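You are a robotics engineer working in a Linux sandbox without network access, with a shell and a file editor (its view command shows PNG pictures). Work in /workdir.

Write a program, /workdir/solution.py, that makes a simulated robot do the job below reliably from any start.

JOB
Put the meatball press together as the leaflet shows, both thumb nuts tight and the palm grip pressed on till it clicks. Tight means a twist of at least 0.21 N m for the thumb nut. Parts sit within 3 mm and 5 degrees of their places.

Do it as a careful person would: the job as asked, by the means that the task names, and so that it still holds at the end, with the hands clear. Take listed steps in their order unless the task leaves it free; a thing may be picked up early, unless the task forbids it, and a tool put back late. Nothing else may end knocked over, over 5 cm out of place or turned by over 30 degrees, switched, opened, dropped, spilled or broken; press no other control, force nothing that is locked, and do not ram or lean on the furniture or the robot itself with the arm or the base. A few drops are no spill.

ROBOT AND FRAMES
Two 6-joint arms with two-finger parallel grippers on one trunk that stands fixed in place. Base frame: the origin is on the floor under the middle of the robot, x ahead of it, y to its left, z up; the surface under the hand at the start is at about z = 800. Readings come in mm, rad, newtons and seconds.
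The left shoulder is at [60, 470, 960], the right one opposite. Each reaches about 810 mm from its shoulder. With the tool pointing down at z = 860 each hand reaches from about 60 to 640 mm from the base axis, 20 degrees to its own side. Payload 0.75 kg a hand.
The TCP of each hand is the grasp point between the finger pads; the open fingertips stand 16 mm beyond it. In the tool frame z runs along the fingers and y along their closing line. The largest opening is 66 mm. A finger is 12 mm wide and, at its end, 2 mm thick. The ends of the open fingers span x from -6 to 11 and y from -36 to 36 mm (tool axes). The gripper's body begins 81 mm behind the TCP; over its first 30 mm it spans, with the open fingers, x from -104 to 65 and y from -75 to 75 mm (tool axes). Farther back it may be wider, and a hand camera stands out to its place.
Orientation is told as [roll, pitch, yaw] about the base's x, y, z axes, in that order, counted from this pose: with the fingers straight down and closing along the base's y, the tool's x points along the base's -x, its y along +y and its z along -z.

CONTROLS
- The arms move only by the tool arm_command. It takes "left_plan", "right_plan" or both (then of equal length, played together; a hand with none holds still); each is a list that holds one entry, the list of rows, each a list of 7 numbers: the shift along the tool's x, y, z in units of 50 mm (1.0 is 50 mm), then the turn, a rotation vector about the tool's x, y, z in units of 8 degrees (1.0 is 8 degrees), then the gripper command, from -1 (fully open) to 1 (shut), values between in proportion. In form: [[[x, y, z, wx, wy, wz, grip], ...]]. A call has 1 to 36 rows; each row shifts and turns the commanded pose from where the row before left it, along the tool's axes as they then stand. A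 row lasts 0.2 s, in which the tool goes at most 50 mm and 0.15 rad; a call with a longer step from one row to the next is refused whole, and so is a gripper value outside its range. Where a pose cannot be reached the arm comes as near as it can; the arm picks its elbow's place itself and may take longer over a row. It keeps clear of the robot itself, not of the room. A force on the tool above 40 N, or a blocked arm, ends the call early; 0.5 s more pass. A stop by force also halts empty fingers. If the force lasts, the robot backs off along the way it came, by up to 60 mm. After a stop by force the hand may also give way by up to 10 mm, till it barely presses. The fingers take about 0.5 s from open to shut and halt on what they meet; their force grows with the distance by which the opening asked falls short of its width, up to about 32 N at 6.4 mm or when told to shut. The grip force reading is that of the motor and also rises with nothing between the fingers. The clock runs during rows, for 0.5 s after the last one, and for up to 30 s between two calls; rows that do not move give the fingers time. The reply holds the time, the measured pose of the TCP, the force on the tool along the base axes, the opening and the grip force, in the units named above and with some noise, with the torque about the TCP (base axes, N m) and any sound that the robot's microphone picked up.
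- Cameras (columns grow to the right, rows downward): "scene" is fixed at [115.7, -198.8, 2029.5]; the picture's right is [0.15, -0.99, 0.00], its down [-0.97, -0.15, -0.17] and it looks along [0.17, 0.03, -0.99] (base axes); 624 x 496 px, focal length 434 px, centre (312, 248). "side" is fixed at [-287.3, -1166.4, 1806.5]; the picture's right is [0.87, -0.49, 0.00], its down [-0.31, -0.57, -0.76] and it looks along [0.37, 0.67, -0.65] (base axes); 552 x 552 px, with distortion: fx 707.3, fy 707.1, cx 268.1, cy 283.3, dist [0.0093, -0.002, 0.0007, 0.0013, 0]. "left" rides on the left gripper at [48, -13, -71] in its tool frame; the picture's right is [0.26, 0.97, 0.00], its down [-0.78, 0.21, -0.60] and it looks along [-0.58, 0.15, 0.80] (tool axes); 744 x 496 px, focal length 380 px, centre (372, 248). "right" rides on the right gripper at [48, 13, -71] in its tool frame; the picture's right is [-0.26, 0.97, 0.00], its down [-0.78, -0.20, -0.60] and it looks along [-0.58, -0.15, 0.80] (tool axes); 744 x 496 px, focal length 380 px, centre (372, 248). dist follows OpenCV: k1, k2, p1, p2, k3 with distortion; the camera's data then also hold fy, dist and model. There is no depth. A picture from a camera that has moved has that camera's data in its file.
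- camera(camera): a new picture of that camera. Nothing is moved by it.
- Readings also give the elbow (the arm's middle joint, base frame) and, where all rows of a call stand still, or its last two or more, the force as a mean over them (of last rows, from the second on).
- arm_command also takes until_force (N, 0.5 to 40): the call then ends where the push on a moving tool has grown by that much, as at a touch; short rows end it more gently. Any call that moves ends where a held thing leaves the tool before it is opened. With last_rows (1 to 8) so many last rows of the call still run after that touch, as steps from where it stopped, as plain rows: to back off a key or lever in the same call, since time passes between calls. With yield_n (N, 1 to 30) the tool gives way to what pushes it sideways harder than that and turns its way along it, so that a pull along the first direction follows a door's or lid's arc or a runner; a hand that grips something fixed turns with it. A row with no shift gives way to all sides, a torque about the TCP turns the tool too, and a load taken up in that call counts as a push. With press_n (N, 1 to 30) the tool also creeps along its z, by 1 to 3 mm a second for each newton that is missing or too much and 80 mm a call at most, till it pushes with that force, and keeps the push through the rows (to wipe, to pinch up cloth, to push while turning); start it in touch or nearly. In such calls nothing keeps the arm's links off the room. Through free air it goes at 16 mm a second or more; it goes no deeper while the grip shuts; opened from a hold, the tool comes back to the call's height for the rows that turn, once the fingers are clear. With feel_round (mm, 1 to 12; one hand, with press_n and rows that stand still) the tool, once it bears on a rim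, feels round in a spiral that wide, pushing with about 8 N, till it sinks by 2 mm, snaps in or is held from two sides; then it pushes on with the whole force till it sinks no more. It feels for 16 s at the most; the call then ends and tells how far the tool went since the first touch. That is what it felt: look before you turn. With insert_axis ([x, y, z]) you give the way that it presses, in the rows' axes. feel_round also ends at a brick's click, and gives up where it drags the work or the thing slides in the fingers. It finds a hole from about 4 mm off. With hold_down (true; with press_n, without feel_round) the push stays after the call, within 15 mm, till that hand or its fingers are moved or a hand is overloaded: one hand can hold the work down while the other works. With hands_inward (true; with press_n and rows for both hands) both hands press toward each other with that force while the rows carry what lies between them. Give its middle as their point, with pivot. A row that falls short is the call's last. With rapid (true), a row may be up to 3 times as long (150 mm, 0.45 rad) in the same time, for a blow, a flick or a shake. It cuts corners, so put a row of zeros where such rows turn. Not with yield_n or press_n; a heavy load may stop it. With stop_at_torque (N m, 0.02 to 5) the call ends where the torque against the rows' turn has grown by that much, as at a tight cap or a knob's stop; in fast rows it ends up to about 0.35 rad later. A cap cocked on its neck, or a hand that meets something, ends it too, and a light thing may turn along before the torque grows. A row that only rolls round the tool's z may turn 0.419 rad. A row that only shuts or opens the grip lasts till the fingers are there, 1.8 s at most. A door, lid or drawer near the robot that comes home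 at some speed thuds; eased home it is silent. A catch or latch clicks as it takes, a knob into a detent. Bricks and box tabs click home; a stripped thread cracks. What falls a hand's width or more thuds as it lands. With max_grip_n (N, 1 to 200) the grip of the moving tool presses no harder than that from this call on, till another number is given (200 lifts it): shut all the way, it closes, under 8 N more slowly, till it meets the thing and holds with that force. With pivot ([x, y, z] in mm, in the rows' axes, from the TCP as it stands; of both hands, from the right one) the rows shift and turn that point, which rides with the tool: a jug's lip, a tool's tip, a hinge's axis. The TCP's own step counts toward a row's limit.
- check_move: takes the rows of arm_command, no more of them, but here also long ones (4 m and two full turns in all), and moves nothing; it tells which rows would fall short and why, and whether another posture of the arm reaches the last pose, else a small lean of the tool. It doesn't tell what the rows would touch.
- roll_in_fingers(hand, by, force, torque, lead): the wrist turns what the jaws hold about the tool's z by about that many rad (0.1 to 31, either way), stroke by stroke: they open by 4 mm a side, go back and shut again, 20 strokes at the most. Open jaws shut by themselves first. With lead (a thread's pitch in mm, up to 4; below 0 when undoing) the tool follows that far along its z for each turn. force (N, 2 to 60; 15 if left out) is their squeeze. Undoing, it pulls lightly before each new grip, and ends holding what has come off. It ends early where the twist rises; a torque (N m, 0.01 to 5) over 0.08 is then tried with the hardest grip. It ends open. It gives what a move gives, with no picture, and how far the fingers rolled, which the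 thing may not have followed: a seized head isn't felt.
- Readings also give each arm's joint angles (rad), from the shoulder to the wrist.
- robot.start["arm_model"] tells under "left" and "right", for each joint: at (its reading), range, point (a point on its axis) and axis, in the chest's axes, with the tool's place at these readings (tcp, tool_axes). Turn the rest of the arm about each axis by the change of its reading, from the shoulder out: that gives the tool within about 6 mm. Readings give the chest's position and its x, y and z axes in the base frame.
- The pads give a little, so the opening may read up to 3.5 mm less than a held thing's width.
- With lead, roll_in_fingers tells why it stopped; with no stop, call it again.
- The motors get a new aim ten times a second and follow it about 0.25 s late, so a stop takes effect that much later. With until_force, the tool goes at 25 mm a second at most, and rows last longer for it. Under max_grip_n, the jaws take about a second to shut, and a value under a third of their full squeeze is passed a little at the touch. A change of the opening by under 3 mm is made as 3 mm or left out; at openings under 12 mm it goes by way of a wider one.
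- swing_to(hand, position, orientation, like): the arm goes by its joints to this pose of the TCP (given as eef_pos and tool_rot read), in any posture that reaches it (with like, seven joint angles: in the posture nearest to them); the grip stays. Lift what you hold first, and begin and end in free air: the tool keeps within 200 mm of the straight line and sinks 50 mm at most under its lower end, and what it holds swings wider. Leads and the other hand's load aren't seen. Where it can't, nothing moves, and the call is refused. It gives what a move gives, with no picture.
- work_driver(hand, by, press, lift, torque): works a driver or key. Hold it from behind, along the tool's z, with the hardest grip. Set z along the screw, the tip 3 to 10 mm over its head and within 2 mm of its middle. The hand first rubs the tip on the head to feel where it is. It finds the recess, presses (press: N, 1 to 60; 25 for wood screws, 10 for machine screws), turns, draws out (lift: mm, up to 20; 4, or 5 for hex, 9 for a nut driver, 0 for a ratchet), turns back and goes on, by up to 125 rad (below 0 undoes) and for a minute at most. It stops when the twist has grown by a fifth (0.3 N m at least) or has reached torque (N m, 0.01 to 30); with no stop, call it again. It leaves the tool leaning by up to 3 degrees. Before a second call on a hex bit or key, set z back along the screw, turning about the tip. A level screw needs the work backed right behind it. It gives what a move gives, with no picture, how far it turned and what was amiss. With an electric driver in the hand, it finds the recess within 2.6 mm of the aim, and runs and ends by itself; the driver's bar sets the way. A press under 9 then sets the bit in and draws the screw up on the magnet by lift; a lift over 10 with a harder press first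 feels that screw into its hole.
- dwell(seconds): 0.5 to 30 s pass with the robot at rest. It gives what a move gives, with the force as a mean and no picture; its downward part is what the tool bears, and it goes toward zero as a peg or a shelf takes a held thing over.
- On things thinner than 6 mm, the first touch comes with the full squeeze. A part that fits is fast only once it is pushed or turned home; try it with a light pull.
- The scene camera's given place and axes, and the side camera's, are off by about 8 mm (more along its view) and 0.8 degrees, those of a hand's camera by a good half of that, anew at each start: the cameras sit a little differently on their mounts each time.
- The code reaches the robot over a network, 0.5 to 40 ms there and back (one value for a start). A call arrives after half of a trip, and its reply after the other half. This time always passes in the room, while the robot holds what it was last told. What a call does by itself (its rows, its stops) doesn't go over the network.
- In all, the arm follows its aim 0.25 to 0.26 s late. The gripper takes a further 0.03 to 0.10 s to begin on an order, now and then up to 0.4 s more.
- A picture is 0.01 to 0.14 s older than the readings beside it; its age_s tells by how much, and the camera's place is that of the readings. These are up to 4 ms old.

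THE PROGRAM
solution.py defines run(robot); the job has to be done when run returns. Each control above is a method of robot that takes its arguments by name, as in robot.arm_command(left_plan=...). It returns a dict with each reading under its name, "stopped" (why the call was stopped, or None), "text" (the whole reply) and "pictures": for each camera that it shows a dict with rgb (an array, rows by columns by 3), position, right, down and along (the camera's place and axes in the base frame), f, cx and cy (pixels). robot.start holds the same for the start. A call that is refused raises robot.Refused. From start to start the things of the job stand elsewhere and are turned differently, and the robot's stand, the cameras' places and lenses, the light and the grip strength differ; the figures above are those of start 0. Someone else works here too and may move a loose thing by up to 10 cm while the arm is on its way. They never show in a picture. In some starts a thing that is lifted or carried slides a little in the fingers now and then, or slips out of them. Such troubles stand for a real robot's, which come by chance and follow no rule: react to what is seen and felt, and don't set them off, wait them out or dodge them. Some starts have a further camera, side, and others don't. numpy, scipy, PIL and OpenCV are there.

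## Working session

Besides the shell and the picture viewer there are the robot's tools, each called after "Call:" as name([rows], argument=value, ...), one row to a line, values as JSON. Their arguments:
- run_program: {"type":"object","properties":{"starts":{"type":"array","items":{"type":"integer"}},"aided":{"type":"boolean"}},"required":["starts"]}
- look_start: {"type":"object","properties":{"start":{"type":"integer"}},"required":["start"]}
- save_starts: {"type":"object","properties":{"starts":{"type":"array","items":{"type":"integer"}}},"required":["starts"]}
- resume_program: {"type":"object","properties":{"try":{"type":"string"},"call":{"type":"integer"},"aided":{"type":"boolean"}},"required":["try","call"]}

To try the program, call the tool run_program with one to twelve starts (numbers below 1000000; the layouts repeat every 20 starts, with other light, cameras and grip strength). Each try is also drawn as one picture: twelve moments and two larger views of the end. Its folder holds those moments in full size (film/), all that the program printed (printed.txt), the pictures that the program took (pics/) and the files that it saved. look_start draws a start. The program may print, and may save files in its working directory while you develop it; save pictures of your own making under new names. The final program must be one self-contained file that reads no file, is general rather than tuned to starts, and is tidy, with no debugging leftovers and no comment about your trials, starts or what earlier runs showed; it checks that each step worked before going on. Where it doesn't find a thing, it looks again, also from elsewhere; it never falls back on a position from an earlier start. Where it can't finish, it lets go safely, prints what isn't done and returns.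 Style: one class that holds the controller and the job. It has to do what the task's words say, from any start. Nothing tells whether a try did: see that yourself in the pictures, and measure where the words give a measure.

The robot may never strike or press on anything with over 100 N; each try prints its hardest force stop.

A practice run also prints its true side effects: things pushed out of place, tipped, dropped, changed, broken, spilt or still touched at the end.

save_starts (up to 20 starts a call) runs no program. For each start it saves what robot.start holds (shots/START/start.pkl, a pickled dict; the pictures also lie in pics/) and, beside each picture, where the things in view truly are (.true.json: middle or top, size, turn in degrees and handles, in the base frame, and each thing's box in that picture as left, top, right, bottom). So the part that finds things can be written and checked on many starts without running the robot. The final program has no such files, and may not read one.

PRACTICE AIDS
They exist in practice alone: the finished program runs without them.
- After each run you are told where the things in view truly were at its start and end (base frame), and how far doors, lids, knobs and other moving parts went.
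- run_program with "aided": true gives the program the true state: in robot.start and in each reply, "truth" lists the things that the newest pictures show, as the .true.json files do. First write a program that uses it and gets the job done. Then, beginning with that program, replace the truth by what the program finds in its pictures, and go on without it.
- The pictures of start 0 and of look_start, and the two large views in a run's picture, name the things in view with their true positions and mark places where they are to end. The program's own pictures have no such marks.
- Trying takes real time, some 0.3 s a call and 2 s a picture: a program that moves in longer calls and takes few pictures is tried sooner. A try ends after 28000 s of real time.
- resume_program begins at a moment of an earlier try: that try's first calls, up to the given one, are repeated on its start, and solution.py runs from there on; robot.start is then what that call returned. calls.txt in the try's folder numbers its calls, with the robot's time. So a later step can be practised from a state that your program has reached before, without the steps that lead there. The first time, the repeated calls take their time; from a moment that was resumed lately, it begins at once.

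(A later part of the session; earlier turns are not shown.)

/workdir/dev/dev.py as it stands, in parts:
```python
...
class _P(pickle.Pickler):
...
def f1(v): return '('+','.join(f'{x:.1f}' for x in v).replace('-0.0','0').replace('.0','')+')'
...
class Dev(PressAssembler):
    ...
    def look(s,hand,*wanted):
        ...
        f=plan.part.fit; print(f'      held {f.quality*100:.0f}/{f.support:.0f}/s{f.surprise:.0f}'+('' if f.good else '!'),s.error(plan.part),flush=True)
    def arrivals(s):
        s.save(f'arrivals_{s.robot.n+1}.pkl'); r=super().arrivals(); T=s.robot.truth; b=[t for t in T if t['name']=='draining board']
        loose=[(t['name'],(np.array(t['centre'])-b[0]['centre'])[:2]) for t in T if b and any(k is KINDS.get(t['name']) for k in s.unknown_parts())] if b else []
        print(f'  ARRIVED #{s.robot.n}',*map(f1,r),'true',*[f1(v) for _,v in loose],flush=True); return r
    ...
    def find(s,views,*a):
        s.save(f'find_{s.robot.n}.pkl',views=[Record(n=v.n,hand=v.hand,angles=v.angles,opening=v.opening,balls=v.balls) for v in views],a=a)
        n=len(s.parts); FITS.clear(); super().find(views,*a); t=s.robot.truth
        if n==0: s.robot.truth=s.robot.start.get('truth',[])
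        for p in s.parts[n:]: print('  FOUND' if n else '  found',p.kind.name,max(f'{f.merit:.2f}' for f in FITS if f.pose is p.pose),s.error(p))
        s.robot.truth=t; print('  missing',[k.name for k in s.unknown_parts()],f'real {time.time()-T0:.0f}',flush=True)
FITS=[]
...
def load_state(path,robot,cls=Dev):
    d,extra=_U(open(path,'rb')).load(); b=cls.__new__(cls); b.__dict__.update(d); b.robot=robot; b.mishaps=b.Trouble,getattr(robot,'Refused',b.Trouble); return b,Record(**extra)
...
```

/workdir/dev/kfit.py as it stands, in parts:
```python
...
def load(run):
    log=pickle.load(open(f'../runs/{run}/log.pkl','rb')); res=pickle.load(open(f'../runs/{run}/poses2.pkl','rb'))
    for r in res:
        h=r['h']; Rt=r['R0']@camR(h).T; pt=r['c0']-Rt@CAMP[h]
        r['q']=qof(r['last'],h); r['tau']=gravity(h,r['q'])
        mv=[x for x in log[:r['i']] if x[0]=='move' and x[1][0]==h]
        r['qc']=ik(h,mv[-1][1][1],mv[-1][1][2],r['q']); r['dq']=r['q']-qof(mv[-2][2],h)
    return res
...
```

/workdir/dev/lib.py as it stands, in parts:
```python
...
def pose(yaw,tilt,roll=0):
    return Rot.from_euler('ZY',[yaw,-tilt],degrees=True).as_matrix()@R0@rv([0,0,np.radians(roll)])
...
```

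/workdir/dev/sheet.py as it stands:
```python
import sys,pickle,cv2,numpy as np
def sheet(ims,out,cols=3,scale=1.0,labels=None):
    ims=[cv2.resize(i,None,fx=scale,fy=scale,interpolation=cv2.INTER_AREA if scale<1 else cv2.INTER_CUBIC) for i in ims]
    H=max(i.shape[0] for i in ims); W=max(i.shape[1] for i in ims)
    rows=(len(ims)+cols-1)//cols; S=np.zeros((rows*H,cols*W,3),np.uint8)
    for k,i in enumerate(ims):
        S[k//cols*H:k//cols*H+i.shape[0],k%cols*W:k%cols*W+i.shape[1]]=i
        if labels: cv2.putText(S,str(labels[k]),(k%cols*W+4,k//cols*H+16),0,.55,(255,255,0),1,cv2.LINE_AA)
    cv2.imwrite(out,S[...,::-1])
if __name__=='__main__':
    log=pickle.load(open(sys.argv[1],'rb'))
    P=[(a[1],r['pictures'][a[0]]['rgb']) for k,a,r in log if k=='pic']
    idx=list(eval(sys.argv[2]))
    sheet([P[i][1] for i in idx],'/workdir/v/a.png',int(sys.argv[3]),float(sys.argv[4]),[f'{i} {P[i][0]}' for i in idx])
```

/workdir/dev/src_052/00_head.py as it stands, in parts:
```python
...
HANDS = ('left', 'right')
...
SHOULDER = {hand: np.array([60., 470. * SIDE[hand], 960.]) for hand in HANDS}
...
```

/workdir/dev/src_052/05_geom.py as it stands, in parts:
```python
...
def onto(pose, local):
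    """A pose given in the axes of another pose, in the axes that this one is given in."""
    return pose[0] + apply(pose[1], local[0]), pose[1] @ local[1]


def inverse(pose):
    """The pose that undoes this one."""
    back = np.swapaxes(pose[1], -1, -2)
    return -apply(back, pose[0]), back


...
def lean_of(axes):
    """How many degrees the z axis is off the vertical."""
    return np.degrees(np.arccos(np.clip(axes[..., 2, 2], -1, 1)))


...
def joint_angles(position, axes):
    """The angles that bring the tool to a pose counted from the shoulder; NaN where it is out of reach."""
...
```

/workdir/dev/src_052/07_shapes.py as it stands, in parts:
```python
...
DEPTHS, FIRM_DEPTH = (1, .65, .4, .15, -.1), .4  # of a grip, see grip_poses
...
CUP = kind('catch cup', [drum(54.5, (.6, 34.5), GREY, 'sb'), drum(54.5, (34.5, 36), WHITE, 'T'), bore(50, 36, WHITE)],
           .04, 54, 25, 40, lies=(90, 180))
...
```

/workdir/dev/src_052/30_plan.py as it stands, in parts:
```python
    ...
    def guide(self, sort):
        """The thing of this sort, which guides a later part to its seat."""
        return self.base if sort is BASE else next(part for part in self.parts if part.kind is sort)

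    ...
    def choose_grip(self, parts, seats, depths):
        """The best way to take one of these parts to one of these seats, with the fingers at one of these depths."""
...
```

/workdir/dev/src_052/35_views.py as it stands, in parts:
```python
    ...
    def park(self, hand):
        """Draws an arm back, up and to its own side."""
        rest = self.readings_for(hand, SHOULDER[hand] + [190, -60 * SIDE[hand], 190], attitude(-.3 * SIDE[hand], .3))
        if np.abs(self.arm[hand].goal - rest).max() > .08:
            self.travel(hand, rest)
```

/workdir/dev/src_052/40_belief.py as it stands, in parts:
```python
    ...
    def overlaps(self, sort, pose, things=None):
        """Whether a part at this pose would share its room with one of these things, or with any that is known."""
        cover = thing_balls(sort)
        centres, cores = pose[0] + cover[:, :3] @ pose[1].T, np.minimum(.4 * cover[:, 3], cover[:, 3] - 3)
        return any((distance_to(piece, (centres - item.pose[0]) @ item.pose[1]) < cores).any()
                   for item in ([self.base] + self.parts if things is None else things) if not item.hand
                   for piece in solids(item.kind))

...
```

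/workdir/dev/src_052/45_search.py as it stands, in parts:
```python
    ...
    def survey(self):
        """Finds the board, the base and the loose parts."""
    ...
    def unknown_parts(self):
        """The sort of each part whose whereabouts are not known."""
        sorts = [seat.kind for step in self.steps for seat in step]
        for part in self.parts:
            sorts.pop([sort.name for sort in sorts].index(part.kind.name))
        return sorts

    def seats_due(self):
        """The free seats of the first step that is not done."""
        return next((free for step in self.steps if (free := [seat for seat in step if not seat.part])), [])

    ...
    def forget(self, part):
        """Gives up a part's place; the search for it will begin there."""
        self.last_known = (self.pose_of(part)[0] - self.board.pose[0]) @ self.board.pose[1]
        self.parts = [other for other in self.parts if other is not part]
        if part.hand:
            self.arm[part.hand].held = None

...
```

Call:
run_program(starts=[227,228,229,230,232,244], aided=false)

```text
start 227: the program ran to its end; ended at 2126 s after 1385 calls; force stops 0; side effects: none; picture: runs/052_start227/film.png
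truly, at the start (base frame, mm): catch cup middle [398.0, 308.0, 827.0], turned -90.0 degrees; cradle plate middle [410.0, 167.0, 824.0], turned -90.0 degrees; brass die middle [425.0, -186.0, 822.0], turned 23.0 degrees; seal ring middle [398.0, -273.0, 819.0], turned -90.0 degrees; press barrel middle [379.0, -348.0, 838.0], turned -148.0 degrees; press plunger middle [278.0, -163.0, 863.0], turned 65.0 degrees; bridge bar middle [334.0, 167.0, 822.0], turned -90.0 degrees; short spacer middle [334.0, -182.0, 835.0], turned -72.0 degrees; long spacer middle [231.0, 104.0, 839.0], turned -102.0 degrees; short spacer middle [330.0, 333.0, 835.0], turned 45.0 degrees; long spacer middle [344.0, 275.0, 848.0], turned 59.0 degrees; thumb nut middle [232.0, 0.0, 810.0], turned -105.0 degrees; thumb nut middle [261.0, -311.0, 816.0], turned -123.0 degrees; palm grip middle [298.0, -386.0, 825.0], turned -90.0 degrees; press base middle [348.0, -38.0, 902.0], turned -90.0 degrees; draining board middle [348.0, -38.0, 812.0], turned -90.0 degrees
truly, at the end (base frame, mm): catch cup middle [349.0, -37.0, 847.0], turned 39.0 degrees; cradle plate middle [350.0, -39.0, 888.0], turned -91.0 degrees; brass die middle [349.0, -39.0, 902.0], turned -99.0 degrees; seal ring middle [349.0, -38.0, 906.0], turned 161.0 degrees; press barrel middle [348.0, -39.0, 938.0], turned -55.0 degrees; press plunger middle [348.0, -40.0, 970.0], turned 67.0 degrees; bridge bar middle [349.0, -39.0, 973.0], turned -90.0 degrees; short spacer middle [350.0, 24.0, 855.0], turned 89.0 degrees; long spacer middle [348.0, -100.0, 928.0], turned 12.0 degrees; short spacer middle [348.0, -101.0, 855.0], turned 177.0 degrees; long spacer middle [349.0, 24.0, 928.0], turned 69.0 degrees; thumb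 nut middle [350.0, 23.0, 985.0], turned -54.0 degrees; thumb nut middle [348.0, -101.0, 985.0], turned 2.0 degrees; palm grip middle [348.0, -40.0, 1026.0], turned -2.0 degrees; meatball press leaflet middle [351.0, -658.0, 933.0], turned -89.0 degrees; zip bag of flour middle [543.0, -380.0, 828.0], turned -76.0 degrees
Trouble: the palm grip is not where it was
The press is put together.

start 228: the program ran to its end; ended at 2052 s after 1339 calls; force stops 0; side effects: none; picture: runs/052_start228/film.png
truly, at the start (base frame, mm): catch cup middle [398.0, 358.0, 827.0], turned -90.0 degrees; cradle plate middle [410.0, 217.0, 824.0], turned -90.0 degrees; brass die middle [398.0, -138.0, 822.0], turned -90.0 degrees; seal ring middle [398.0, -223.0, 819.0], turned -90.0 degrees; press barrel middle [380.0, -330.0, 838.0], turned -73.0 degrees; press plunger middle [326.0, -131.0, 863.0], turned -149.0 degrees; bridge bar middle [334.0, 217.0, 822.0], turned -90.0 degrees; short spacer middle [267.0, -10.0, 835.0], turned -118.0 degrees; long spacer middle [258.0, 179.0, 848.0], turned -22.0 degrees; short spacer middle [292.0, 368.0, 835.0], turned 88.0 degrees; long spacer middle [267.0, 131.0, 848.0], turned 136.0 degrees; thumb nut middle [318.0, -285.0, 816.0], turned -173.0 degrees; thumb nut middle [465.0, -222.0, 810.0], turned 168.0 degrees; palm grip middle [264.0, -267.0, 825.0], turned 174.0 degrees; press base middle [348.0, 12.0, 902.0], turned -90.0 degrees; draining board middle [348.0, 12.0, 812.0], turned -90.0 degrees
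truly, at the end (base frame, mm): catch cup middle [348.0, 12.0, 847.0], turned 29.0 degrees; cradle plate middle [348.0, 13.0, 888.0], turned -90.0 degrees; brass die middle [348.0, 14.0, 902.0], turned 144.0 degrees; seal ring middle [348.0, 15.0, 906.0], turned -120.0 degrees; press barrel middle [349.0, 15.0, 938.0], turned 16.0 degrees; press plunger middle [350.0, 14.0, 970.0], turned 171.0 degrees; bridge bar middle [349.0, 13.0, 973.0], turned -90.0 degrees; short spacer middle [349.0, -50.0, 855.0], turned 36.0 degrees; long spacer middle [350.0, 74.0, 928.0], turned -4.0 degrees; short spacer middle [349.0, 75.0, 855.0], turned 108.0 degrees; long spacer middle [349.0, -50.0, 928.0], turned 99.0 degrees; thumb nut middle [349.0, 74.0, 985.0], turned -76.0 degrees; thumb nut middle [349.0, -50.0, 985.0], turned -160.0 degrees; palm grip middle [350.0, 14.0, 1026.0], turned -105.0 degrees; meatball press leaflet middle [368.0, -616.0, 933.0], turned -89.0 degrees; zip bag of flour middle [543.0, -330.0, 828.0], turned -76.0 degrees
The press is put together.

start 229: the program ran to its end; ended at 2112 s after 1383 calls; force stops 0; side effects: none; picture: runs/052_start229/film.png
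truly, at the start (base frame, mm): catch cup middle [465.0, 411.0, 827.0], turned 117.0 degrees; cradle plate middle [510.0, 267.0, 824.0], turned -90.0 degrees; brass die middle [468.0, -87.0, 822.0], turned -5.0 degrees; seal ring middle [498.0, -173.0, 819.0], turned -90.0 degrees; press barrel middle [513.0, -273.0, 838.0], turned 35.0 degrees; press plunger middle [398.0, -88.0, 863.0], turned -90.0 degrees; bridge bar middle [434.0, 267.0, 822.0], turned -90.0 degrees; short spacer middle [329.0, 59.0, 826.0], turned 67.0 degrees; long spacer middle [394.0, 406.0, 848.0], turned -90.0 degrees; short spacer middle [372.0, 325.0, 835.0], turned 11.0 degrees; long spacer middle [365.0, 280.0, 848.0], turned -16.0 degrees; thumb nut middle [439.0, -200.0, 816.0], turned 126.0 degrees; thumb nut middle [332.0, -95.0, 810.0], turned 153.0 degrees; palm grip middle [426.0, -259.0, 825.0], turned 167.0 degrees; press base middle [448.0, 62.0, 902.0], turned -90.0 degrees; draining board middle [448.0, 62.0, 812.0], turned -90.0 degrees
truly, at the end (base frame, mm): catch cup middle [448.0, 61.0, 847.0], turned -133.0 degrees; cradle plate middle [449.0, 62.0, 888.0], turned -90.0 degrees; brass die middle [449.0, 62.0, 902.0], turned -100.0 degrees; seal ring middle [450.0, 63.0, 906.0], turned -21.0 degrees; press barrel middle [450.0, 63.0, 938.0], turned 169.0 degrees; press plunger middle [450.0, 62.0, 970.0], turned -79.0 degrees; bridge bar middle [449.0, 61.0, 973.0], turned -90.0 degrees; short spacer middle [448.0, 0.0, 855.0], turned 30.0 degrees; long spacer middle [448.0, 123.0, 928.0], turned -87.0 degrees; short spacer middle [449.0, 123.0, 855.0], turned -176.0 degrees; long spacer middle [448.0, 0.0, 928.0], turned -90.0 degrees; thumb nut middle [449.0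, 124.0, 985.0], turned 64.0 degrees; thumb nut middle [449.0, 0.0, 985.0], turned -10.0 degrees; palm grip middle [450.0, 62.0, 1026.0], turned -67.0 degrees; meatball press leaflet middle [448.0, -566.0, 933.0], turned -87.0 degrees
Trouble: the thumb nut is not where it was
The press is put together.

start 230: the program ran to its end; ended at 2087 s after 1339 calls; force stops 0; side effects: none; picture: runs/052_start230/film.png
truly, at the start (base frame, mm): catch cup middle [498.0, 358.0, 827.0], turned -90.0 degrees; cradle plate middle [510.0, 217.0, 824.0], turned -90.0 degrees; brass die middle [498.0, -127.0, 822.0], turned -135.0 degrees; seal ring middle [498.0, -223.0, 819.0], turned -90.0 degrees; press barrel middle [430.0, -345.0, 838.0], turned -84.0 degrees; press plunger middle [398.0, -138.0, 863.0], turned -90.0 degrees; bridge bar middle [434.0, 217.0, 822.0], turned -90.0 degrees; short spacer middle [369.0, 112.0, 835.0], turned -175.0 degrees; long spacer middle [406.0, 358.0, 848.0], turned -120.0 degrees; short spacer middle [359.0, 155.0, 835.0], turned 180.0 degrees; long spacer middle [357.0, 196.0, 848.0], turned 159.0 degrees; thumb nut middle [369.0, -198.0, 816.0], turned 100.0 degrees; thumb nut middle [564.0, -227.0, 810.0], turned -94.0 degrees; palm grip middle [368.0, -298.0, 825.0], turned -176.0 degrees; press base middle [448.0, 12.0, 902.0], turned -90.0 degrees; draining board middle [448.0, 12.0, 812.0], turned -90.0 degrees
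truly, at the end (base frame, mm): catch cup middle [448.0, 12.0, 847.0], turned 51.0 degrees; cradle plate middle [449.0, 12.0, 888.0], turned -90.0 degrees; brass die middle [449.0, 12.0, 902.0], turned 151.0 degrees; seal ring middle [449.0, 13.0, 906.0], turned -168.0 degrees; press barrel middle [449.0, 12.0, 938.0], turned 11.0 degrees; press plunger middle [449.0, 13.0, 970.0], turned -75.0 degrees; bridge bar middle [448.0, 13.0, 973.0], turned -90.0 degrees; short spacer middle [449.0, 74.0, 855.0], turned 162.0 degrees; long spacer middle [448.0, -51.0, 928.0], turned 171.0 degrees; short spacer middle [449.0, -50.0, 855.0], turned 131.0 degrees; long spacer middle [448.0, 73.0, 928.0], turned 89.0 degrees; thumb nut middle [449.0, 74.0, 985.0], turned 132.0 degrees; thumb nut middle [449.0, -50.0, 985.0], turned -68.0 degrees; palm grip middle [449.0, 13.0, 1026.0], turned -97.0 degrees; meatball press leaflet middle [448.0, -608.0, 933.0], turned -88.0 degrees
Trouble: the catch cup is not where it was
Trouble: the right arm was stopped: stopped in row 7 (right hand): the held thing left the tool; the commanded pose is now the measured one
The press is put together.

start 232: the program ran to its end; ended at 2058 s after 1304 calls; force stops 0; side effects: none; picture: runs/052_start232/film.png
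truly, at the start (base frame, mm): catch cup middle [398.0, 308.0, 827.0], turned -90.0 degrees; cradle plate middle [410.0, 167.0, 824.0], turned -90.0 degrees; brass die middle [414.0, -175.0, 822.0], turned -124.0 degrees; seal ring middle [398.0, -273.0, 819.0], turned -90.0 degrees; press barrel middle [424.0, -344.0, 838.0], turned 57.0 degrees; press plunger middle [279.0, -269.0, 863.0], turned -14.0 degrees; bridge bar middle [334.0, 167.0, 822.0], turned -90.0 degrees; short spacer middle [276.0, 97.0, 835.0], turned -90.0 degrees; long spacer middle [266.0, -64.0, 848.0], turned -99.0 degrees; short spacer middle [275.0, 311.0, 835.0], turned 113.0 degrees; long spacer middle [326.0, 335.0, 848.0], turned 133.0 degrees; thumb nut middle [353.0, -181.0, 816.0], turned -90.0 degrees; thumb nut middle [260.0, -332.0, 816.0], turned 60.0 degrees; palm grip middle [330.0, -381.0, 825.0], turned 149.0 degrees; press base middle [348.0, -38.0, 902.0], turned -90.0 degrees; draining board middle [348.0, -38.0, 812.0], turned -90.0 degrees
truly, at the end (base frame, mm): catch cup middle [348.0, -37.0, 847.0], turned -164.0 degrees; cradle plate middle [349.0, -39.0, 888.0], turned -90.0 degrees; brass die middle [349.0, -38.0, 902.0], turned 111.0 degrees; seal ring middle [349.0, -37.0, 906.0], turned 154.0 degrees; press barrel middle [349.0, -37.0, 938.0], turned 153.0 degrees; press plunger middle [348.0, -38.0, 970.0], turned 126.0 degrees; bridge bar middle [348.0, -39.0, 973.0], turned -90.0 degrees; short spacer middle [349.0, 24.0, 855.0], turned -105.0 degrees; long spacer middle [348.0, 23.0, 928.0], turned -140.0 degrees; short spacer middle [348.0, -100.0, 855.0], turned 7.0 degrees; long spacer middle [348.0, -101.0, 928.0], turned -126.0 degrees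; thumb nut middle [348.0, -100.0, 985.0], turned 154.0 degrees; thumb nut middle [348.0, 24.0, 985.0], turned -168.0 degrees; palm grip middle [348.0, -38.0, 1026.0], turned -75.0 degrees; meatball press leaflet middle [348.0, -657.0, 933.0], turned -89.0 degrees; zip bag of flour middle [543.0, -380.0, 828.0], turned -76.0 degrees
Trouble: the barrel is not where it was
The press is put together.

start 244: the program ran to its end; ended at 1968 s after 1230 calls; force stops 0; side effects: none; picture: runs/052_start244/film.png
truly, at the start (base frame, mm): catch cup middle [422.0, 406.0, 827.0], turned 36.0 degrees; cradle plate middle [410.0, 267.0, 824.0], turned -90.0 degrees; brass die middle [398.0, -88.0, 822.0], turned -90.0 degrees; seal ring middle [398.0, -173.0, 819.0], turned -90.0 degrees; press barrel middle [335.0, -270.0, 838.0], turned -30.0 degrees; press plunger middle [301.0, -60.0, 863.0], turned 75.0 degrees; bridge bar middle [334.0, 267.0, 822.0], turned -90.0 degrees; short spacer middle [467.0, 104.0, 826.0], turned 156.0 degrees; long spacer middle [289.0, 326.0, 848.0], turned -77.0 degrees; short spacer middle [337.0, 410.0, 835.0], turned 124.0 degrees; long spacer middle [281.0, 405.0, 848.0], turned -115.0 degrees; thumb nut middle [298.0, -158.0, 816.0], turned -90.0 degrees; thumb nut middle [266.0, -203.0, 816.0], turned -173.0 degrees; palm grip middle [259.0, -272.0, 825.0], turned 20.0 degrees; press base middle [348.0, 62.0, 902.0], turned -90.0 degrees; draining board middle [348.0, 62.0, 812.0], turned -90.0 degrees
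truly, at the end (base frame, mm): catch cup middle [348.0, 62.0, 847.0], turned 127.0 degrees; cradle plate middle [348.0, 63.0, 888.0], turned -90.0 degrees; brass die middle [349.0, 63.0, 902.0], turned 148.0 degrees; seal ring middle [349.0, 63.0, 906.0], turned -105.0 degrees; press barrel middle [350.0, 63.0, 938.0], turned 99.0 degrees; press plunger middle [350.0, 63.0, 970.0], turned 11.0 degrees; bridge bar middle [349.0, 62.0, 973.0], turned -91.0 degrees; long spacer middle [348.0, 124.0, 928.0], turned -68.0 degrees; short spacer middle [349.0, 0.0, 855.0], turned -113.0 degrees; long spacer middle [349.0, 1.0, 928.0], turned -5.0 degrees; thumb nut middle [349.0, 124.0, 985.0], turned -98.0 degrees; thumb nut middle [349.0, 0.0, 985.0], turned 30.0 degrees; palm grip middle [350.0, 63.0, 1026.0], turned 147.0 degrees; meatball press leaflet middle [353.0, -568.0, 933.0], turned -90.0 degrees; black meatball middle [535.0, 393.0, 814.0], turned 53.0 degrees; black meatball middle [537.0, 449.0, 815.0], turned -148.0 degrees
truly, parts that move: power key slides from 0 (shut) to 1 (open) mm: -0 at the start, -0 to -0 on the way, -0 at the end; tare key slides from 0 (shut) to 1 (open) mm: -0 at the start, -0 to -0 on the way, -0 at the end; light key slides from 0 (shut) to 1 (open) mm: -0 at the start, -0 to -0 on the way, -0 at the end
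The press is put together.
```

Call:
run_program(starts=[233,234,235,236,237,238], aided=false)

```text
start 233: the program ran to its end; ended at 2137 s after 1321 calls; force stops 0; side effects: none; picture: runs/053_start233/film.png
truly, at the start (base frame, mm): catch cup middle [498.0, 308.0, 827.0], turned -90.0 degrees; cradle plate middle [510.0, 167.0, 824.0], turned -90.0 degrees; brass die middle [474.0, -206.0, 822.0], turned 90.0 degrees; seal ring middle [498.0, -273.0, 819.0], turned -90.0 degrees; press barrel middle [485.0, -382.0, 838.0], turned 92.0 degrees; press plunger middle [398.0, -188.0, 863.0], turned -90.0 degrees; bridge bar middle [434.0, 167.0, 822.0], turned -90.0 degrees; short spacer middle [532.0, -30.0, 835.0], turned -137.0 degrees; long spacer middle [539.0, -81.0, 848.0], turned -73.0 degrees; short spacer middle [375.0, 152.0, 835.0], turned -126.0 degrees; long spacer middle [427.0, 294.0, 848.0], turned -67.0 degrees; thumb nut middle [398.0, -258.0, 816.0], turned -90.0 degrees; thumb nut middle [420.0, -354.0, 816.0], turned -6.0 degrees; palm grip middle [364.0, -411.0, 825.0], turned -110.0 degrees; press base middle [448.0, -38.0, 902.0], turned -90.0 degrees; draining board middle [448.0, -38.0, 812.0], turned -90.0 degrees
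truly, at the end (base frame, mm): catch cup middle [450.0, -39.0, 847.0], turned 16.0 degrees; cradle plate middle [449.0, -39.0, 888.0], turned -90.0 degrees; brass die middle [450.0, -38.0, 902.0], turned -11.0 degrees; seal ring middle [450.0, -39.0, 906.0], turned 166.0 degrees; press barrel middle [450.0, -38.0, 938.0], turned -179.0 degrees; press plunger middle [450.0, -38.0, 970.0], turned -157.0 degrees; bridge bar middle [449.0, -38.0, 973.0], turned -90.0 degrees; short spacer middle [448.0, -100.0, 855.0], turned 109.0 degrees; long spacer middle [448.0, -100.0, 928.0], turned -91.0 degrees; short spacer middle [449.0, 23.0, 855.0], turned -163.0 degrees; long spacer middle [448.0, 24.0, 928.0], turned -162.0 degrees; thumb nut middle [449.0, 24.0, 985.0], turned -138.0 degrees; thumb nut middle [449.0, -100.0, 985.0], turned 70.0 degrees; palm grip middle [450.0, -38.0, 1026.0], turned 31.0 degrees; meatball press leaflet middle [490.0, -665.0, 933.0], turned -91.0 degrees
Trouble: the brass die is not where it was
The press is put together.

start 234: the program ran to its end; ended at 2173 s after 1321 calls; force stops 0; side effects: none; picture: runs/053_start234/film.png
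truly, at the start (base frame, mm): catch cup middle [462.0, 356.0, 827.0], turned -69.0 degrees; cradle plate middle [490.0, 217.0, 824.0], turned -90.0 degrees; brass die middle [497.0, -127.0, 822.0], turned -43.0 degrees; seal ring middle [478.0, -223.0, 819.0], turned -90.0 degrees; press barrel middle [454.0, -311.0, 838.0], turned 78.0 degrees; press plunger middle [390.0, -280.0, 863.0], turned -175.0 degrees; bridge bar middle [414.0, 217.0, 822.0], turned -90.0 degrees; short spacer middle [355.0, 220.0, 835.0], turned -64.0 degrees; long spacer middle [561.0, 340.0, 839.0], turned -94.0 degrees; short spacer middle [400.0, 333.0, 835.0], turned 121.0 degrees; long spacer middle [362.0, 384.0, 848.0], turned -148.0 degrees; thumb nut middle [337.0, -257.0, 816.0], turned 148.0 degrees; thumb nut middle [337.0, -114.0, 816.0], turned -156.0 degrees; palm grip middle [353.0, -198.0, 825.0], turned 27.0 degrees; press base middle [428.0, 12.0, 902.0], turned -90.0 degrees; draining board middle [428.0, 12.0, 812.0], turned -90.0 degrees
truly, at the end (base frame, mm): catch cup middle [428.0, 13.0, 847.0], turned 42.0 degrees; cradle plate middle [428.0, 11.0, 888.0], turned -90.0 degrees; brass die middle [429.0, 12.0, 902.0], turned -122.0 degrees; seal ring middle [428.0, 12.0, 906.0], turned -119.0 degrees; press barrel middle [428.0, 13.0, 938.0], turned -91.0 degrees; press plunger middle [428.0, 14.0, 970.0], turned -46.0 degrees; bridge bar middle [427.0, 13.0, 973.0], turned -90.0 degrees; short spacer middle [428.0, 75.0, 855.0], turned 127.0 degrees; long spacer middle [429.0, -50.0, 928.0], turned -105.0 degrees; short spacer middle [428.0, -51.0, 855.0], turned 52.0 degrees; long spacer middle [428.0, 74.0, 928.0], turned 100.0 degrees; thumb nut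 middle [428.0, -50.0, 985.0], turned 58.0 degrees; thumb nut middle [428.0, 74.0, 985.0], turned 143.0 degrees; palm grip middle [428.0, 14.0, 1026.0], turned -59.0 degrees; meatball press leaflet middle [482.0, -617.0, 933.0], turned -87.0 degrees
Trouble: the right arm was stopped: stopped in row 6 (right hand): the held thing left the tool; the commanded pose is now the measured one
The press is put together.

start 235: the program ran to its end; ended at 1212 s after 459 calls; force stops 0; side effects: none; picture: runs/053_start235/film.png
truly, at the start (base frame, mm): catch cup middle [448.0, 308.0, 827.0], turned -90.0 degrees; cradle plate middle [460.0, 167.0, 824.0], turned -90.0 degrees; brass die middle [448.0, -188.0, 822.0], turned -90.0 degrees; seal ring middle [448.0, -273.0, 819.0], turned -90.0 degrees; press barrel middle [355.0, -267.0, 838.0], turned -94.0 degrees; press plunger middle [376.0, -163.0, 863.0], turned 58.0 degrees; bridge bar middle [384.0, 167.0, 822.0], turned -90.0 degrees; short spacer middle [323.0, 277.0, 835.0], turned -100.0 degrees; long spacer middle [483.0, 32.0, 848.0], turned 176.0 degrees; short spacer middle [312.0, 93.0, 835.0], turned 47.0 degrees; long spacer middle [368.0, 277.0, 848.0], turned 64.0 degrees; thumb nut middle [367.0, -390.0, 816.0], turned 8.0 degrees; thumb nut middle [309.0, -73.0, 816.0], turned 20.0 degrees; palm grip middle [335.0, -334.0, 825.0], turned 93.0 degrees; press base middle [398.0, -38.0, 902.0], turned -90.0 degrees; draining board middle [398.0, -38.0, 812.0], turned -90.0 degrees
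truly, at the end (base frame, mm): catch cup middle [418.0, 115.0, 837.0], turned -32.0 degrees; cradle plate middle [460.0, 167.0, 824.0], turned -89.0 degrees; brass die middle [448.0, -188.0, 822.0], turned -90.0 degrees; seal ring middle [448.0, -273.0, 819.0], turned -90.0 degrees; press barrel middle [355.0, -267.0, 838.0], turned -94.0 degrees; press plunger middle [376.0, -163.0, 863.0], turned 58.0 degrees; bridge bar middle [381.0, 167.0, 822.0], turned -94.0 degrees; short spacer middle [323.0, 277.0, 835.0], turned -100.0 degrees; long spacer middle [483.0, 32.0, 848.0], turned 176.0 degrees; short spacer middle [312.0, 93.0, 835.0], turned 47.0 degrees; long spacer middle [368.0, 277.0, 848.0], turned 64.0 degrees; thumb nut middle [367.0, -390.0, 816.0], turned 8.0 degrees; thumb nut middle [309.0, -73.0, 816.0], turned 20.0 degrees; palm grip middle [335.0, -334.0, 825.0], turned 93.0 degrees; meatball press leaflet middle [412.0, -662.0, 933.0], turned -89.0 degrees
truly, parts that move: light key slides from 0 (shut) to 1 (open) mm: -0 at the start, -0 to -0 on the way, -0 at the end; power key slides from 0 (shut) to 1 (open) mm: -0 at the start, -0 to -0 on the way, -0 at the end
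Trouble: the left arm was stopped: stopped in row 25 (left hand): the held thing left the tool; the commanded pose is now the measured one
Trouble: the catch cup is not where it was
Trouble: the catch cup is not where it was
Trouble: the catch cup is not where it was
Trouble: the catch cup is not where it was
Trouble: the catch cup is not where it was
Trouble: the catch cup is not where it was
Trouble: the catch cup is not where it was
Trouble: the catch cup is not where it was
Trouble: there is no way to grip the catch cup
Trouble: not found: catch cup
Trouble: not found: catch cup
Giving up: a step went wrong 12 times
Not done: fitting the catch cup, fitting the short spacer, fitting the short spacer, fitting the cradle plate, fitting the brass die, fitting the seal ring, fitting the barrel, fitting the plunger, fitting the long spacer, fitting the long spacer, fitting the bridge bar, fitting the thumb nut, fitting the thumb nut, fitting the palm grip, tightening the thumb nuts

start 236: the program ran to its end; ended at 2117 s after 1373 calls; force stops 0; side effects: none; picture: runs/053_start236/film.png
truly, at the start (base frame, mm): catch cup middle [498.0, 408.0, 827.0], turned -90.0 degrees; cradle plate middle [524.0, 258.0, 824.0], turned 100.0 degrees; brass die middle [498.0, -88.0, 822.0], turned -90.0 degrees; seal ring middle [498.0, -173.0, 819.0], turned -90.0 degrees; press barrel middle [498.0, -263.0, 838.0], turned -90.0 degrees; press plunger middle [428.0, -88.0, 863.0], turned -120.0 degrees; bridge bar middle [434.0, 267.0, 822.0], turned -90.0 degrees; short spacer middle [391.0, 316.0, 835.0], turned 157.0 degrees; long spacer middle [330.0, 419.0, 839.0], turned -6.0 degrees; short spacer middle [420.0, 388.0, 835.0], turned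 -41.0 degrees; long spacer middle [360.0, 236.0, 848.0], turned 117.0 degrees; thumb nut middle [564.0, -121.0, 810.0], turned -41.0 degrees; thumb nut middle [398.0, -221.0, 816.0], turned -90.0 degrees; palm grip middle [416.0, -305.0, 825.0], turned -56.0 degrees; press base middle [448.0, 62.0, 902.0], turned -90.0 degrees; draining board middle [448.0, 62.0, 812.0], turned -90.0 degrees
truly, at the end (base frame, mm): catch cup middle [449.0, 61.0, 847.0], turned 180.0 degrees; cradle plate middle [449.0, 61.0, 888.0], turned 90.0 degrees; brass die middle [450.0, 62.0, 902.0], turned -174.0 degrees; seal ring middle [450.0, 61.0, 906.0], turned -125.0 degrees; press barrel middle [449.0, 62.0, 938.0], turned 45.0 degrees; press plunger middle [449.0, 63.0, 970.0], turned -161.0 degrees; bridge bar middle [448.0, 63.0, 973.0], turned -90.0 degrees; short spacer middle [449.0, -1.0, 855.0], turned -85.0 degrees; long spacer middle [449.0, 0.0, 928.0], turned -104.0 degrees; short spacer middle [448.0, 123.0, 855.0], turned -47.0 degrees; long spacer middle [448.0, 123.0, 928.0], turned 138.0 degrees; thumb nut middle [449.0, 0.0, 985.0], turned -97.0 degrees; thumb nut middle [448.0, 124.0, 985.0], turned -79.0 degrees; palm grip middle [449.0, 63.0, 1026.0], turned 80.0 degrees; meatball press leaflet middle [474.0, -565.0, 933.0], turned -93.0 degrees
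The press is put together.

start 237: the program ran to its end; ended at 2040 s after 1275 calls; force stops 0; side effects: none; picture: runs/053_start237/film.png
truly, at the start (base frame, mm): catch cup middle [398.0, 358.0, 827.0], turned -90.0 degrees; cradle plate middle [410.0, 217.0, 824.0], turned -90.0 degrees; brass die middle [398.0, -138.0, 822.0], turned -90.0 degrees; seal ring middle [398.0, -223.0, 819.0], turned -90.0 degrees; press barrel middle [399.0, -334.0, 838.0], turned 79.0 degrees; press plunger middle [304.0, -156.0, 863.0], turned -171.0 degrees; bridge bar middle [334.0, 217.0, 822.0], turned -90.0 degrees; short spacer middle [229.0, 147.0, 826.0], turned 112.0 degrees; long spacer middle [292.0, 159.0, 848.0], turned -36.0 degrees; short spacer middle [439.0, 102.0, 835.0], turned -167.0 degrees; long spacer middle [435.0, 40.0, 848.0], turned -163.0 degrees; thumb nut middle [439.0, -49.0, 816.0], turned -58.0 degrees; thumb nut middle [329.0, -229.0, 816.0], turned 157.0 degrees; palm grip middle [288.0, -309.0, 825.0], turned -145.0 degrees; press base middle [348.0, 12.0, 902.0], turned -90.0 degrees; black meatball middle [545.0, 315.0, 814.0], turned -106.0 degrees
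truly, at the end (base frame, mm): catch cup middle [349.0, 12.0, 847.0], turned -171.0 degrees; cradle plate middle [349.0, 12.0, 888.0], turned -90.0 degrees; seal ring middle [348.0, 12.0, 906.0], turned 53.0 degrees; press barrel middle [348.0, 12.0, 938.0], turned 156.0 degrees; press plunger middle [349.0, 12.0, 970.0], turned -167.0 degrees; bridge bar middle [350.0, 11.0, 973.0], turned -90.0 degrees; short spacer middle [350.0, 74.0, 855.0], turned 36.0 degrees; long spacer middle [349.0, -51.0, 928.0], turned -41.0 degrees; short spacer middle [349.0, -50.0, 855.0], turned -57.0 degrees; long spacer middle [349.0, 74.0, 928.0], turned -44.0 degrees; thumb nut middle [349.0, -50.0, 985.0], turned -143.0 degrees; thumb nut middle [349.0, 74.0, 985.0], turned -72.0 degrees; palm grip middle [349.0, 12.0, 1026.0], turned -24.0 degrees; meatball press leaflet middle [358.0, -611.0, 933.0], turned -91.0 degrees
truly, parts that move: power key slides from 0 (shut) to 1 (open) mm: -0 at the start, -0 to -0 on the way, -0 at the end; tare key slides from 0 (shut) to 1 (open) mm: -0 at the start, -0 to -0 on the way, -0 at the end
The press is put together.

start 238: the program ran to its end; ended at 2209 s after 1423 calls; force stops 0; side effects: none; picture: runs/053_start238/film.png
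truly, at the start (base frame, mm): catch cup middle [427.0, 364.0, 827.0], turned 86.0 degrees; cradle plate middle [460.0, 217.0, 824.0], turned -90.0 degrees; brass die middle [448.0, -138.0, 822.0], turned -90.0 degrees; seal ring middle [448.0, -223.0, 819.0], turned -90.0 degrees; press barrel middle [429.0, -312.0, 838.0], turned 167.0 degrees; press plunger middle [341.0, -123.0, 863.0], turned 127.0 degrees; bridge bar middle [384.0, 217.0, 822.0], turned -90.0 degrees; short spacer middle [308.0, 60.0, 835.0], turned 109.0 degrees; long spacer middle [516.0, 170.0, 839.0], turned 169.0 degrees; short spacer middle [308.0, 148.0, 835.0], turned -122.0 degrees; long spacer middle [497.0, 412.0, 839.0], turned 115.0 degrees; thumb nut middle [316.0, -236.0, 816.0], turned -172.0 degrees; thumb nut middle [281.0, -150.0, 810.0], turned 76.0 degrees; palm grip middle [321.0, -318.0, 825.0], turned -173.0 degrees; press base middle [398.0, 12.0, 902.0], turned -90.0 degrees; draining board middle [398.0, 12.0, 812.0], turned -90.0 degrees
truly, at the end (base frame, mm): catch cup middle [398.0, 11.0, 847.0], turned 6.0 degrees; cradle plate middle [399.0, 13.0, 888.0], turned -91.0 degrees; brass die middle [399.0, 14.0, 902.0], turned 143.0 degrees; seal ring middle [400.0, 13.0, 906.0], turned -119.0 degrees; press barrel middle [400.0, 14.0, 938.0], turned -117.0 degrees; press plunger middle [400.0, 13.0, 970.0], turned 133.0 degrees; bridge bar middle [400.0, 12.0, 973.0], turned -91.0 degrees; short spacer middle [398.0, -50.0, 855.0], turned 96.0 degrees; long spacer middle [399.0, -50.0, 928.0], turned -108.0 degrees; short spacer middle [399.0, 74.0, 855.0], turned -146.0 degrees; long spacer middle [400.0, 74.0, 928.0], turned 1.0 degrees; thumb nut middle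 [400.0, 74.0, 985.0], turned -138.0 degrees; thumb nut middle [399.0, -50.0, 985.0], turned -83.0 degrees; palm grip middle [400.0, 13.0, 1026.0], turned -73.0 degrees; meatball press leaflet middle [394.0, -613.0, 933.0], turned -94.0 degrees
truly, parts that move: power key slides from 0 (shut) to 1 (open) mm: -0 at the start, -0 to -0 on the way, -0 at the end
The press is put together.
```

```bash
cd /workdir/runs/053_start235; ls pics | grep png | sort -n | tr '\n' ' ' | sed 's/.png//g' | cut -c1-900; python3 - <<'E'
import sys,glob,cv2; sys.path.insert(0,'/workdir/dev')
from sheet import sheet
F={int(f.split('/')[1].split('_')[0]):f for f in glob.glob('pics/*.png')}
K=sorted(F); i=[n for n,k in enumerate(K) if 'scene' in F[k] and k>40][0]
K=K[i-2:i+10]
sheet([cv2.imread(F[k])[...,::-1] for k in K],'/workdir/v/a.png',3,.7,[F[k][5:] for k in K])
E
```

```text
000_left 000_right 000_scene 000_side 004_scene 008_left 011_left 015_left 018_left 022_left 025_left 029_left 034_right 037_right 041_right 044_right 048_right 051_right 055_right 060_left 065_left 074_left 078_scene 081_left 085_left 088_left 092_left 095_left 100_right 103_scene 106_left 109_left 113_left 117_left 120_left 127_right 130_scene 133_right 136_right 139_right 143_right 146_right 150_right 152_scene 155_left 158_left 161_left 165_left 168_left 173_right 175_scene 178_left 181_left 184_left 188_left 191_left 196_right 198_scene 201_left 204_left 207_left 211_left 214_left 219_right 222_right 225_right 228_scene 231_right 234_right 237_right 240_right 244_right 248_left 251_left 256_right 258_scene 261_right 264_right 267_right 270_right 273_right 278_left 281_left 287_right 290_scene 293_right 296_right 299_right 302_right 305_right 310_left 313_left 317_right 320_right 323
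```

View /workdir/v/a.png

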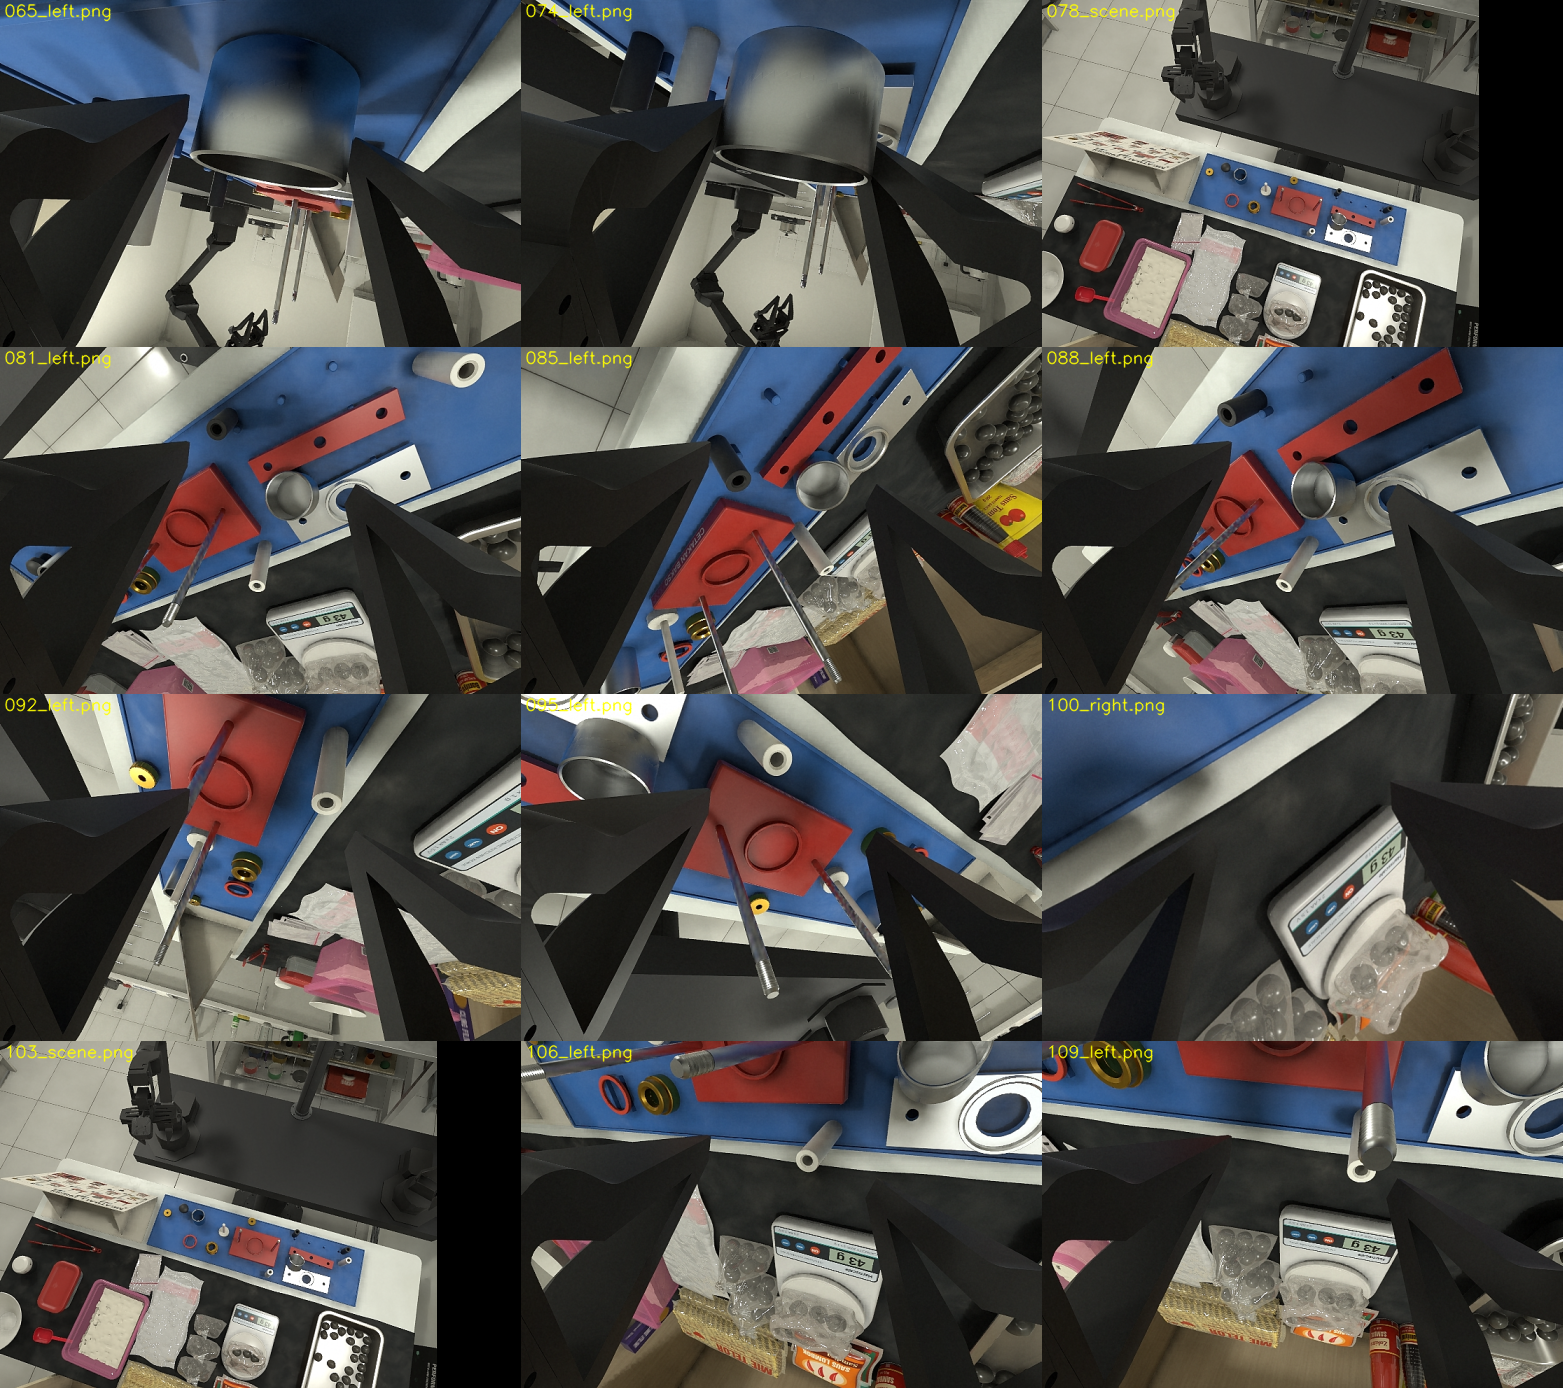

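Call:
save_starts(starts=[235])

```text
shots/235: start.pkl, pics/000_scene.true.json, pics/000_right.true.json, pics/000_left.true.json, pics/000_side.true.json
```

```bash
cd /workdir/dev; export OPENBLAS_NUM_THREADS=1; cat ../runs/053_start235/pics/081_left.json | tr -d ' \n' | cut -c1-400; echo; cat > t_plate.py <<'E'
from dev import *
import json,glob
D='/workdir/runs/053_start235/pics/'
def pic(name):
    p=json.load(open(D+name+'.json')); p['rgb']=cv2.imread(D+name+'.png')[...,::-1].copy(); return p
class Robot:
    Refused=KeyError
    start=pickle.load(open('/workdir/shots/235/start.pkl','rb'))
    queue=sorted((os.path.basename(f)[:-4] for f in glob.glob(D+'*.png') if not os.path.basename(f).startswith('000')),key=lambda n:int(n.split('_')[0]))
    def camera(s,camera):
        n=s.queue.pop(0); assert n.endswith(camera),(n,camera); p=pic(n)
        if camera in HANDS:
            axes=Rotation.from_matrix(np.c_[p['right'],p['down'],p['along']]).as_matrix()
            P,R=onto((np.array(p['position']),axes),inverse(s.b.arm[camera].eye)); s.b.q[camera]=joint_angles(P-SHOULDER[camera],R)
        return {'pictures':{camera:p}}
class Off(PressAssembler):
    q=None
    def joints(s,h): return s.q[h].copy() if s.q else super().joints(h)
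    def width(s,h): return s.arm[h].opening
    def rest(s): pass
    def travel(s,h,goal,opening=None):
        s.q[h]=s.arm[h].goal=goal; s.arm[h].opening=opening or s.arm[h].opening
    def candidates(s,*a):
        f=super().candidates(*a); FITS.extend(f); return f
if __name__=='__main__':
    R=Robot(); b=R.b=Off(R); b.q={h:b.joints(h) for h in HANDS}; t=time.time(); b.survey()
    print(len(b.parts),'parts; base',f1(b.base.pose[0]),f'{time.time()-t:.0f}s')
    with open('/tmp/s235.pkl','wb') as f: _=__import__('dev')._P(f).dump(({k:v for k,v in b.__dict__.items() if k not in ('robot','mishaps')},{}))
E
cat > t_plate2.py <<'E'
from t_plate import *
R=Robot(); b,_=load_state('/tmp/s235.pkl',R,Off); R.b=b; R.queue=R.queue[R.queue.index('078_scene'):]
cup=b.guide(CUP); b.forget(cup); print('arrivals',[f1(b.board.pose[0]+b.board.pose[1]@p) for p in b.arrivals()])
for h in HANDS: b.park(h)
b.arm['left'].opening=66; views=[b.look('left') for _ in range(3)]
x,y,_=(np.array([418,115,0])-b.board.pose[0])@b.board.pose[1]; t=time.time(); b.find(views,.3,True,(x-50,y-60),(x+60,y+50))
for f in sorted(FITS,key=lambda f:-f.merit)[:4]: print(f'{f.merit:.2f}',f1(f.pose[0]+f.pose[1]@CUP.middle-b.base.pose[0]+[398,-38,809]),f'lean {lean_of(f.pose[1]):.0f}',b.overlaps(CUP,f.pose,[p for p in b.parts if p.kind is not CUP]))
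print('missing',[s.name for s in b.unknown_parts()],f'{time.time()-t:.0f}s  true (418,115,837)')
if not b.unknown_parts():
    p=b.choose_grip([b.guide(CUP)],b.seats_due(),DEPTHS); print(f'cost {p.cost:.1f} strain {p.strain:.1f}',p.hand,p.depth)
E
timeout 400 python3 t_plate.py && timeout 170 python3 t_plate2.py
```

```text
{"position":[301.0,198.4,1102.5],"right":[0.5283,0.8356,-0.1507],"down":[0.7577,-0.3839,0.5277],"along":[0.3831,-0.393,-0.8359],"f":379.6,"cx":372.0,"cy":248.0,"age_s":0.036}

14 parts; base (398.8,-39.4,809) 76s
arrivals []
0.17 (414.4,115,839.6) lean 92 True
0.13 (416.5,121.7,843.9) lean 94 True
0.12 (424.8,111.2,834.1) lean 165 True
0.10 (442.2,163.9,826.1) lean 1 True
missing ['catch cup'] 5s  true (418,115,837)
```

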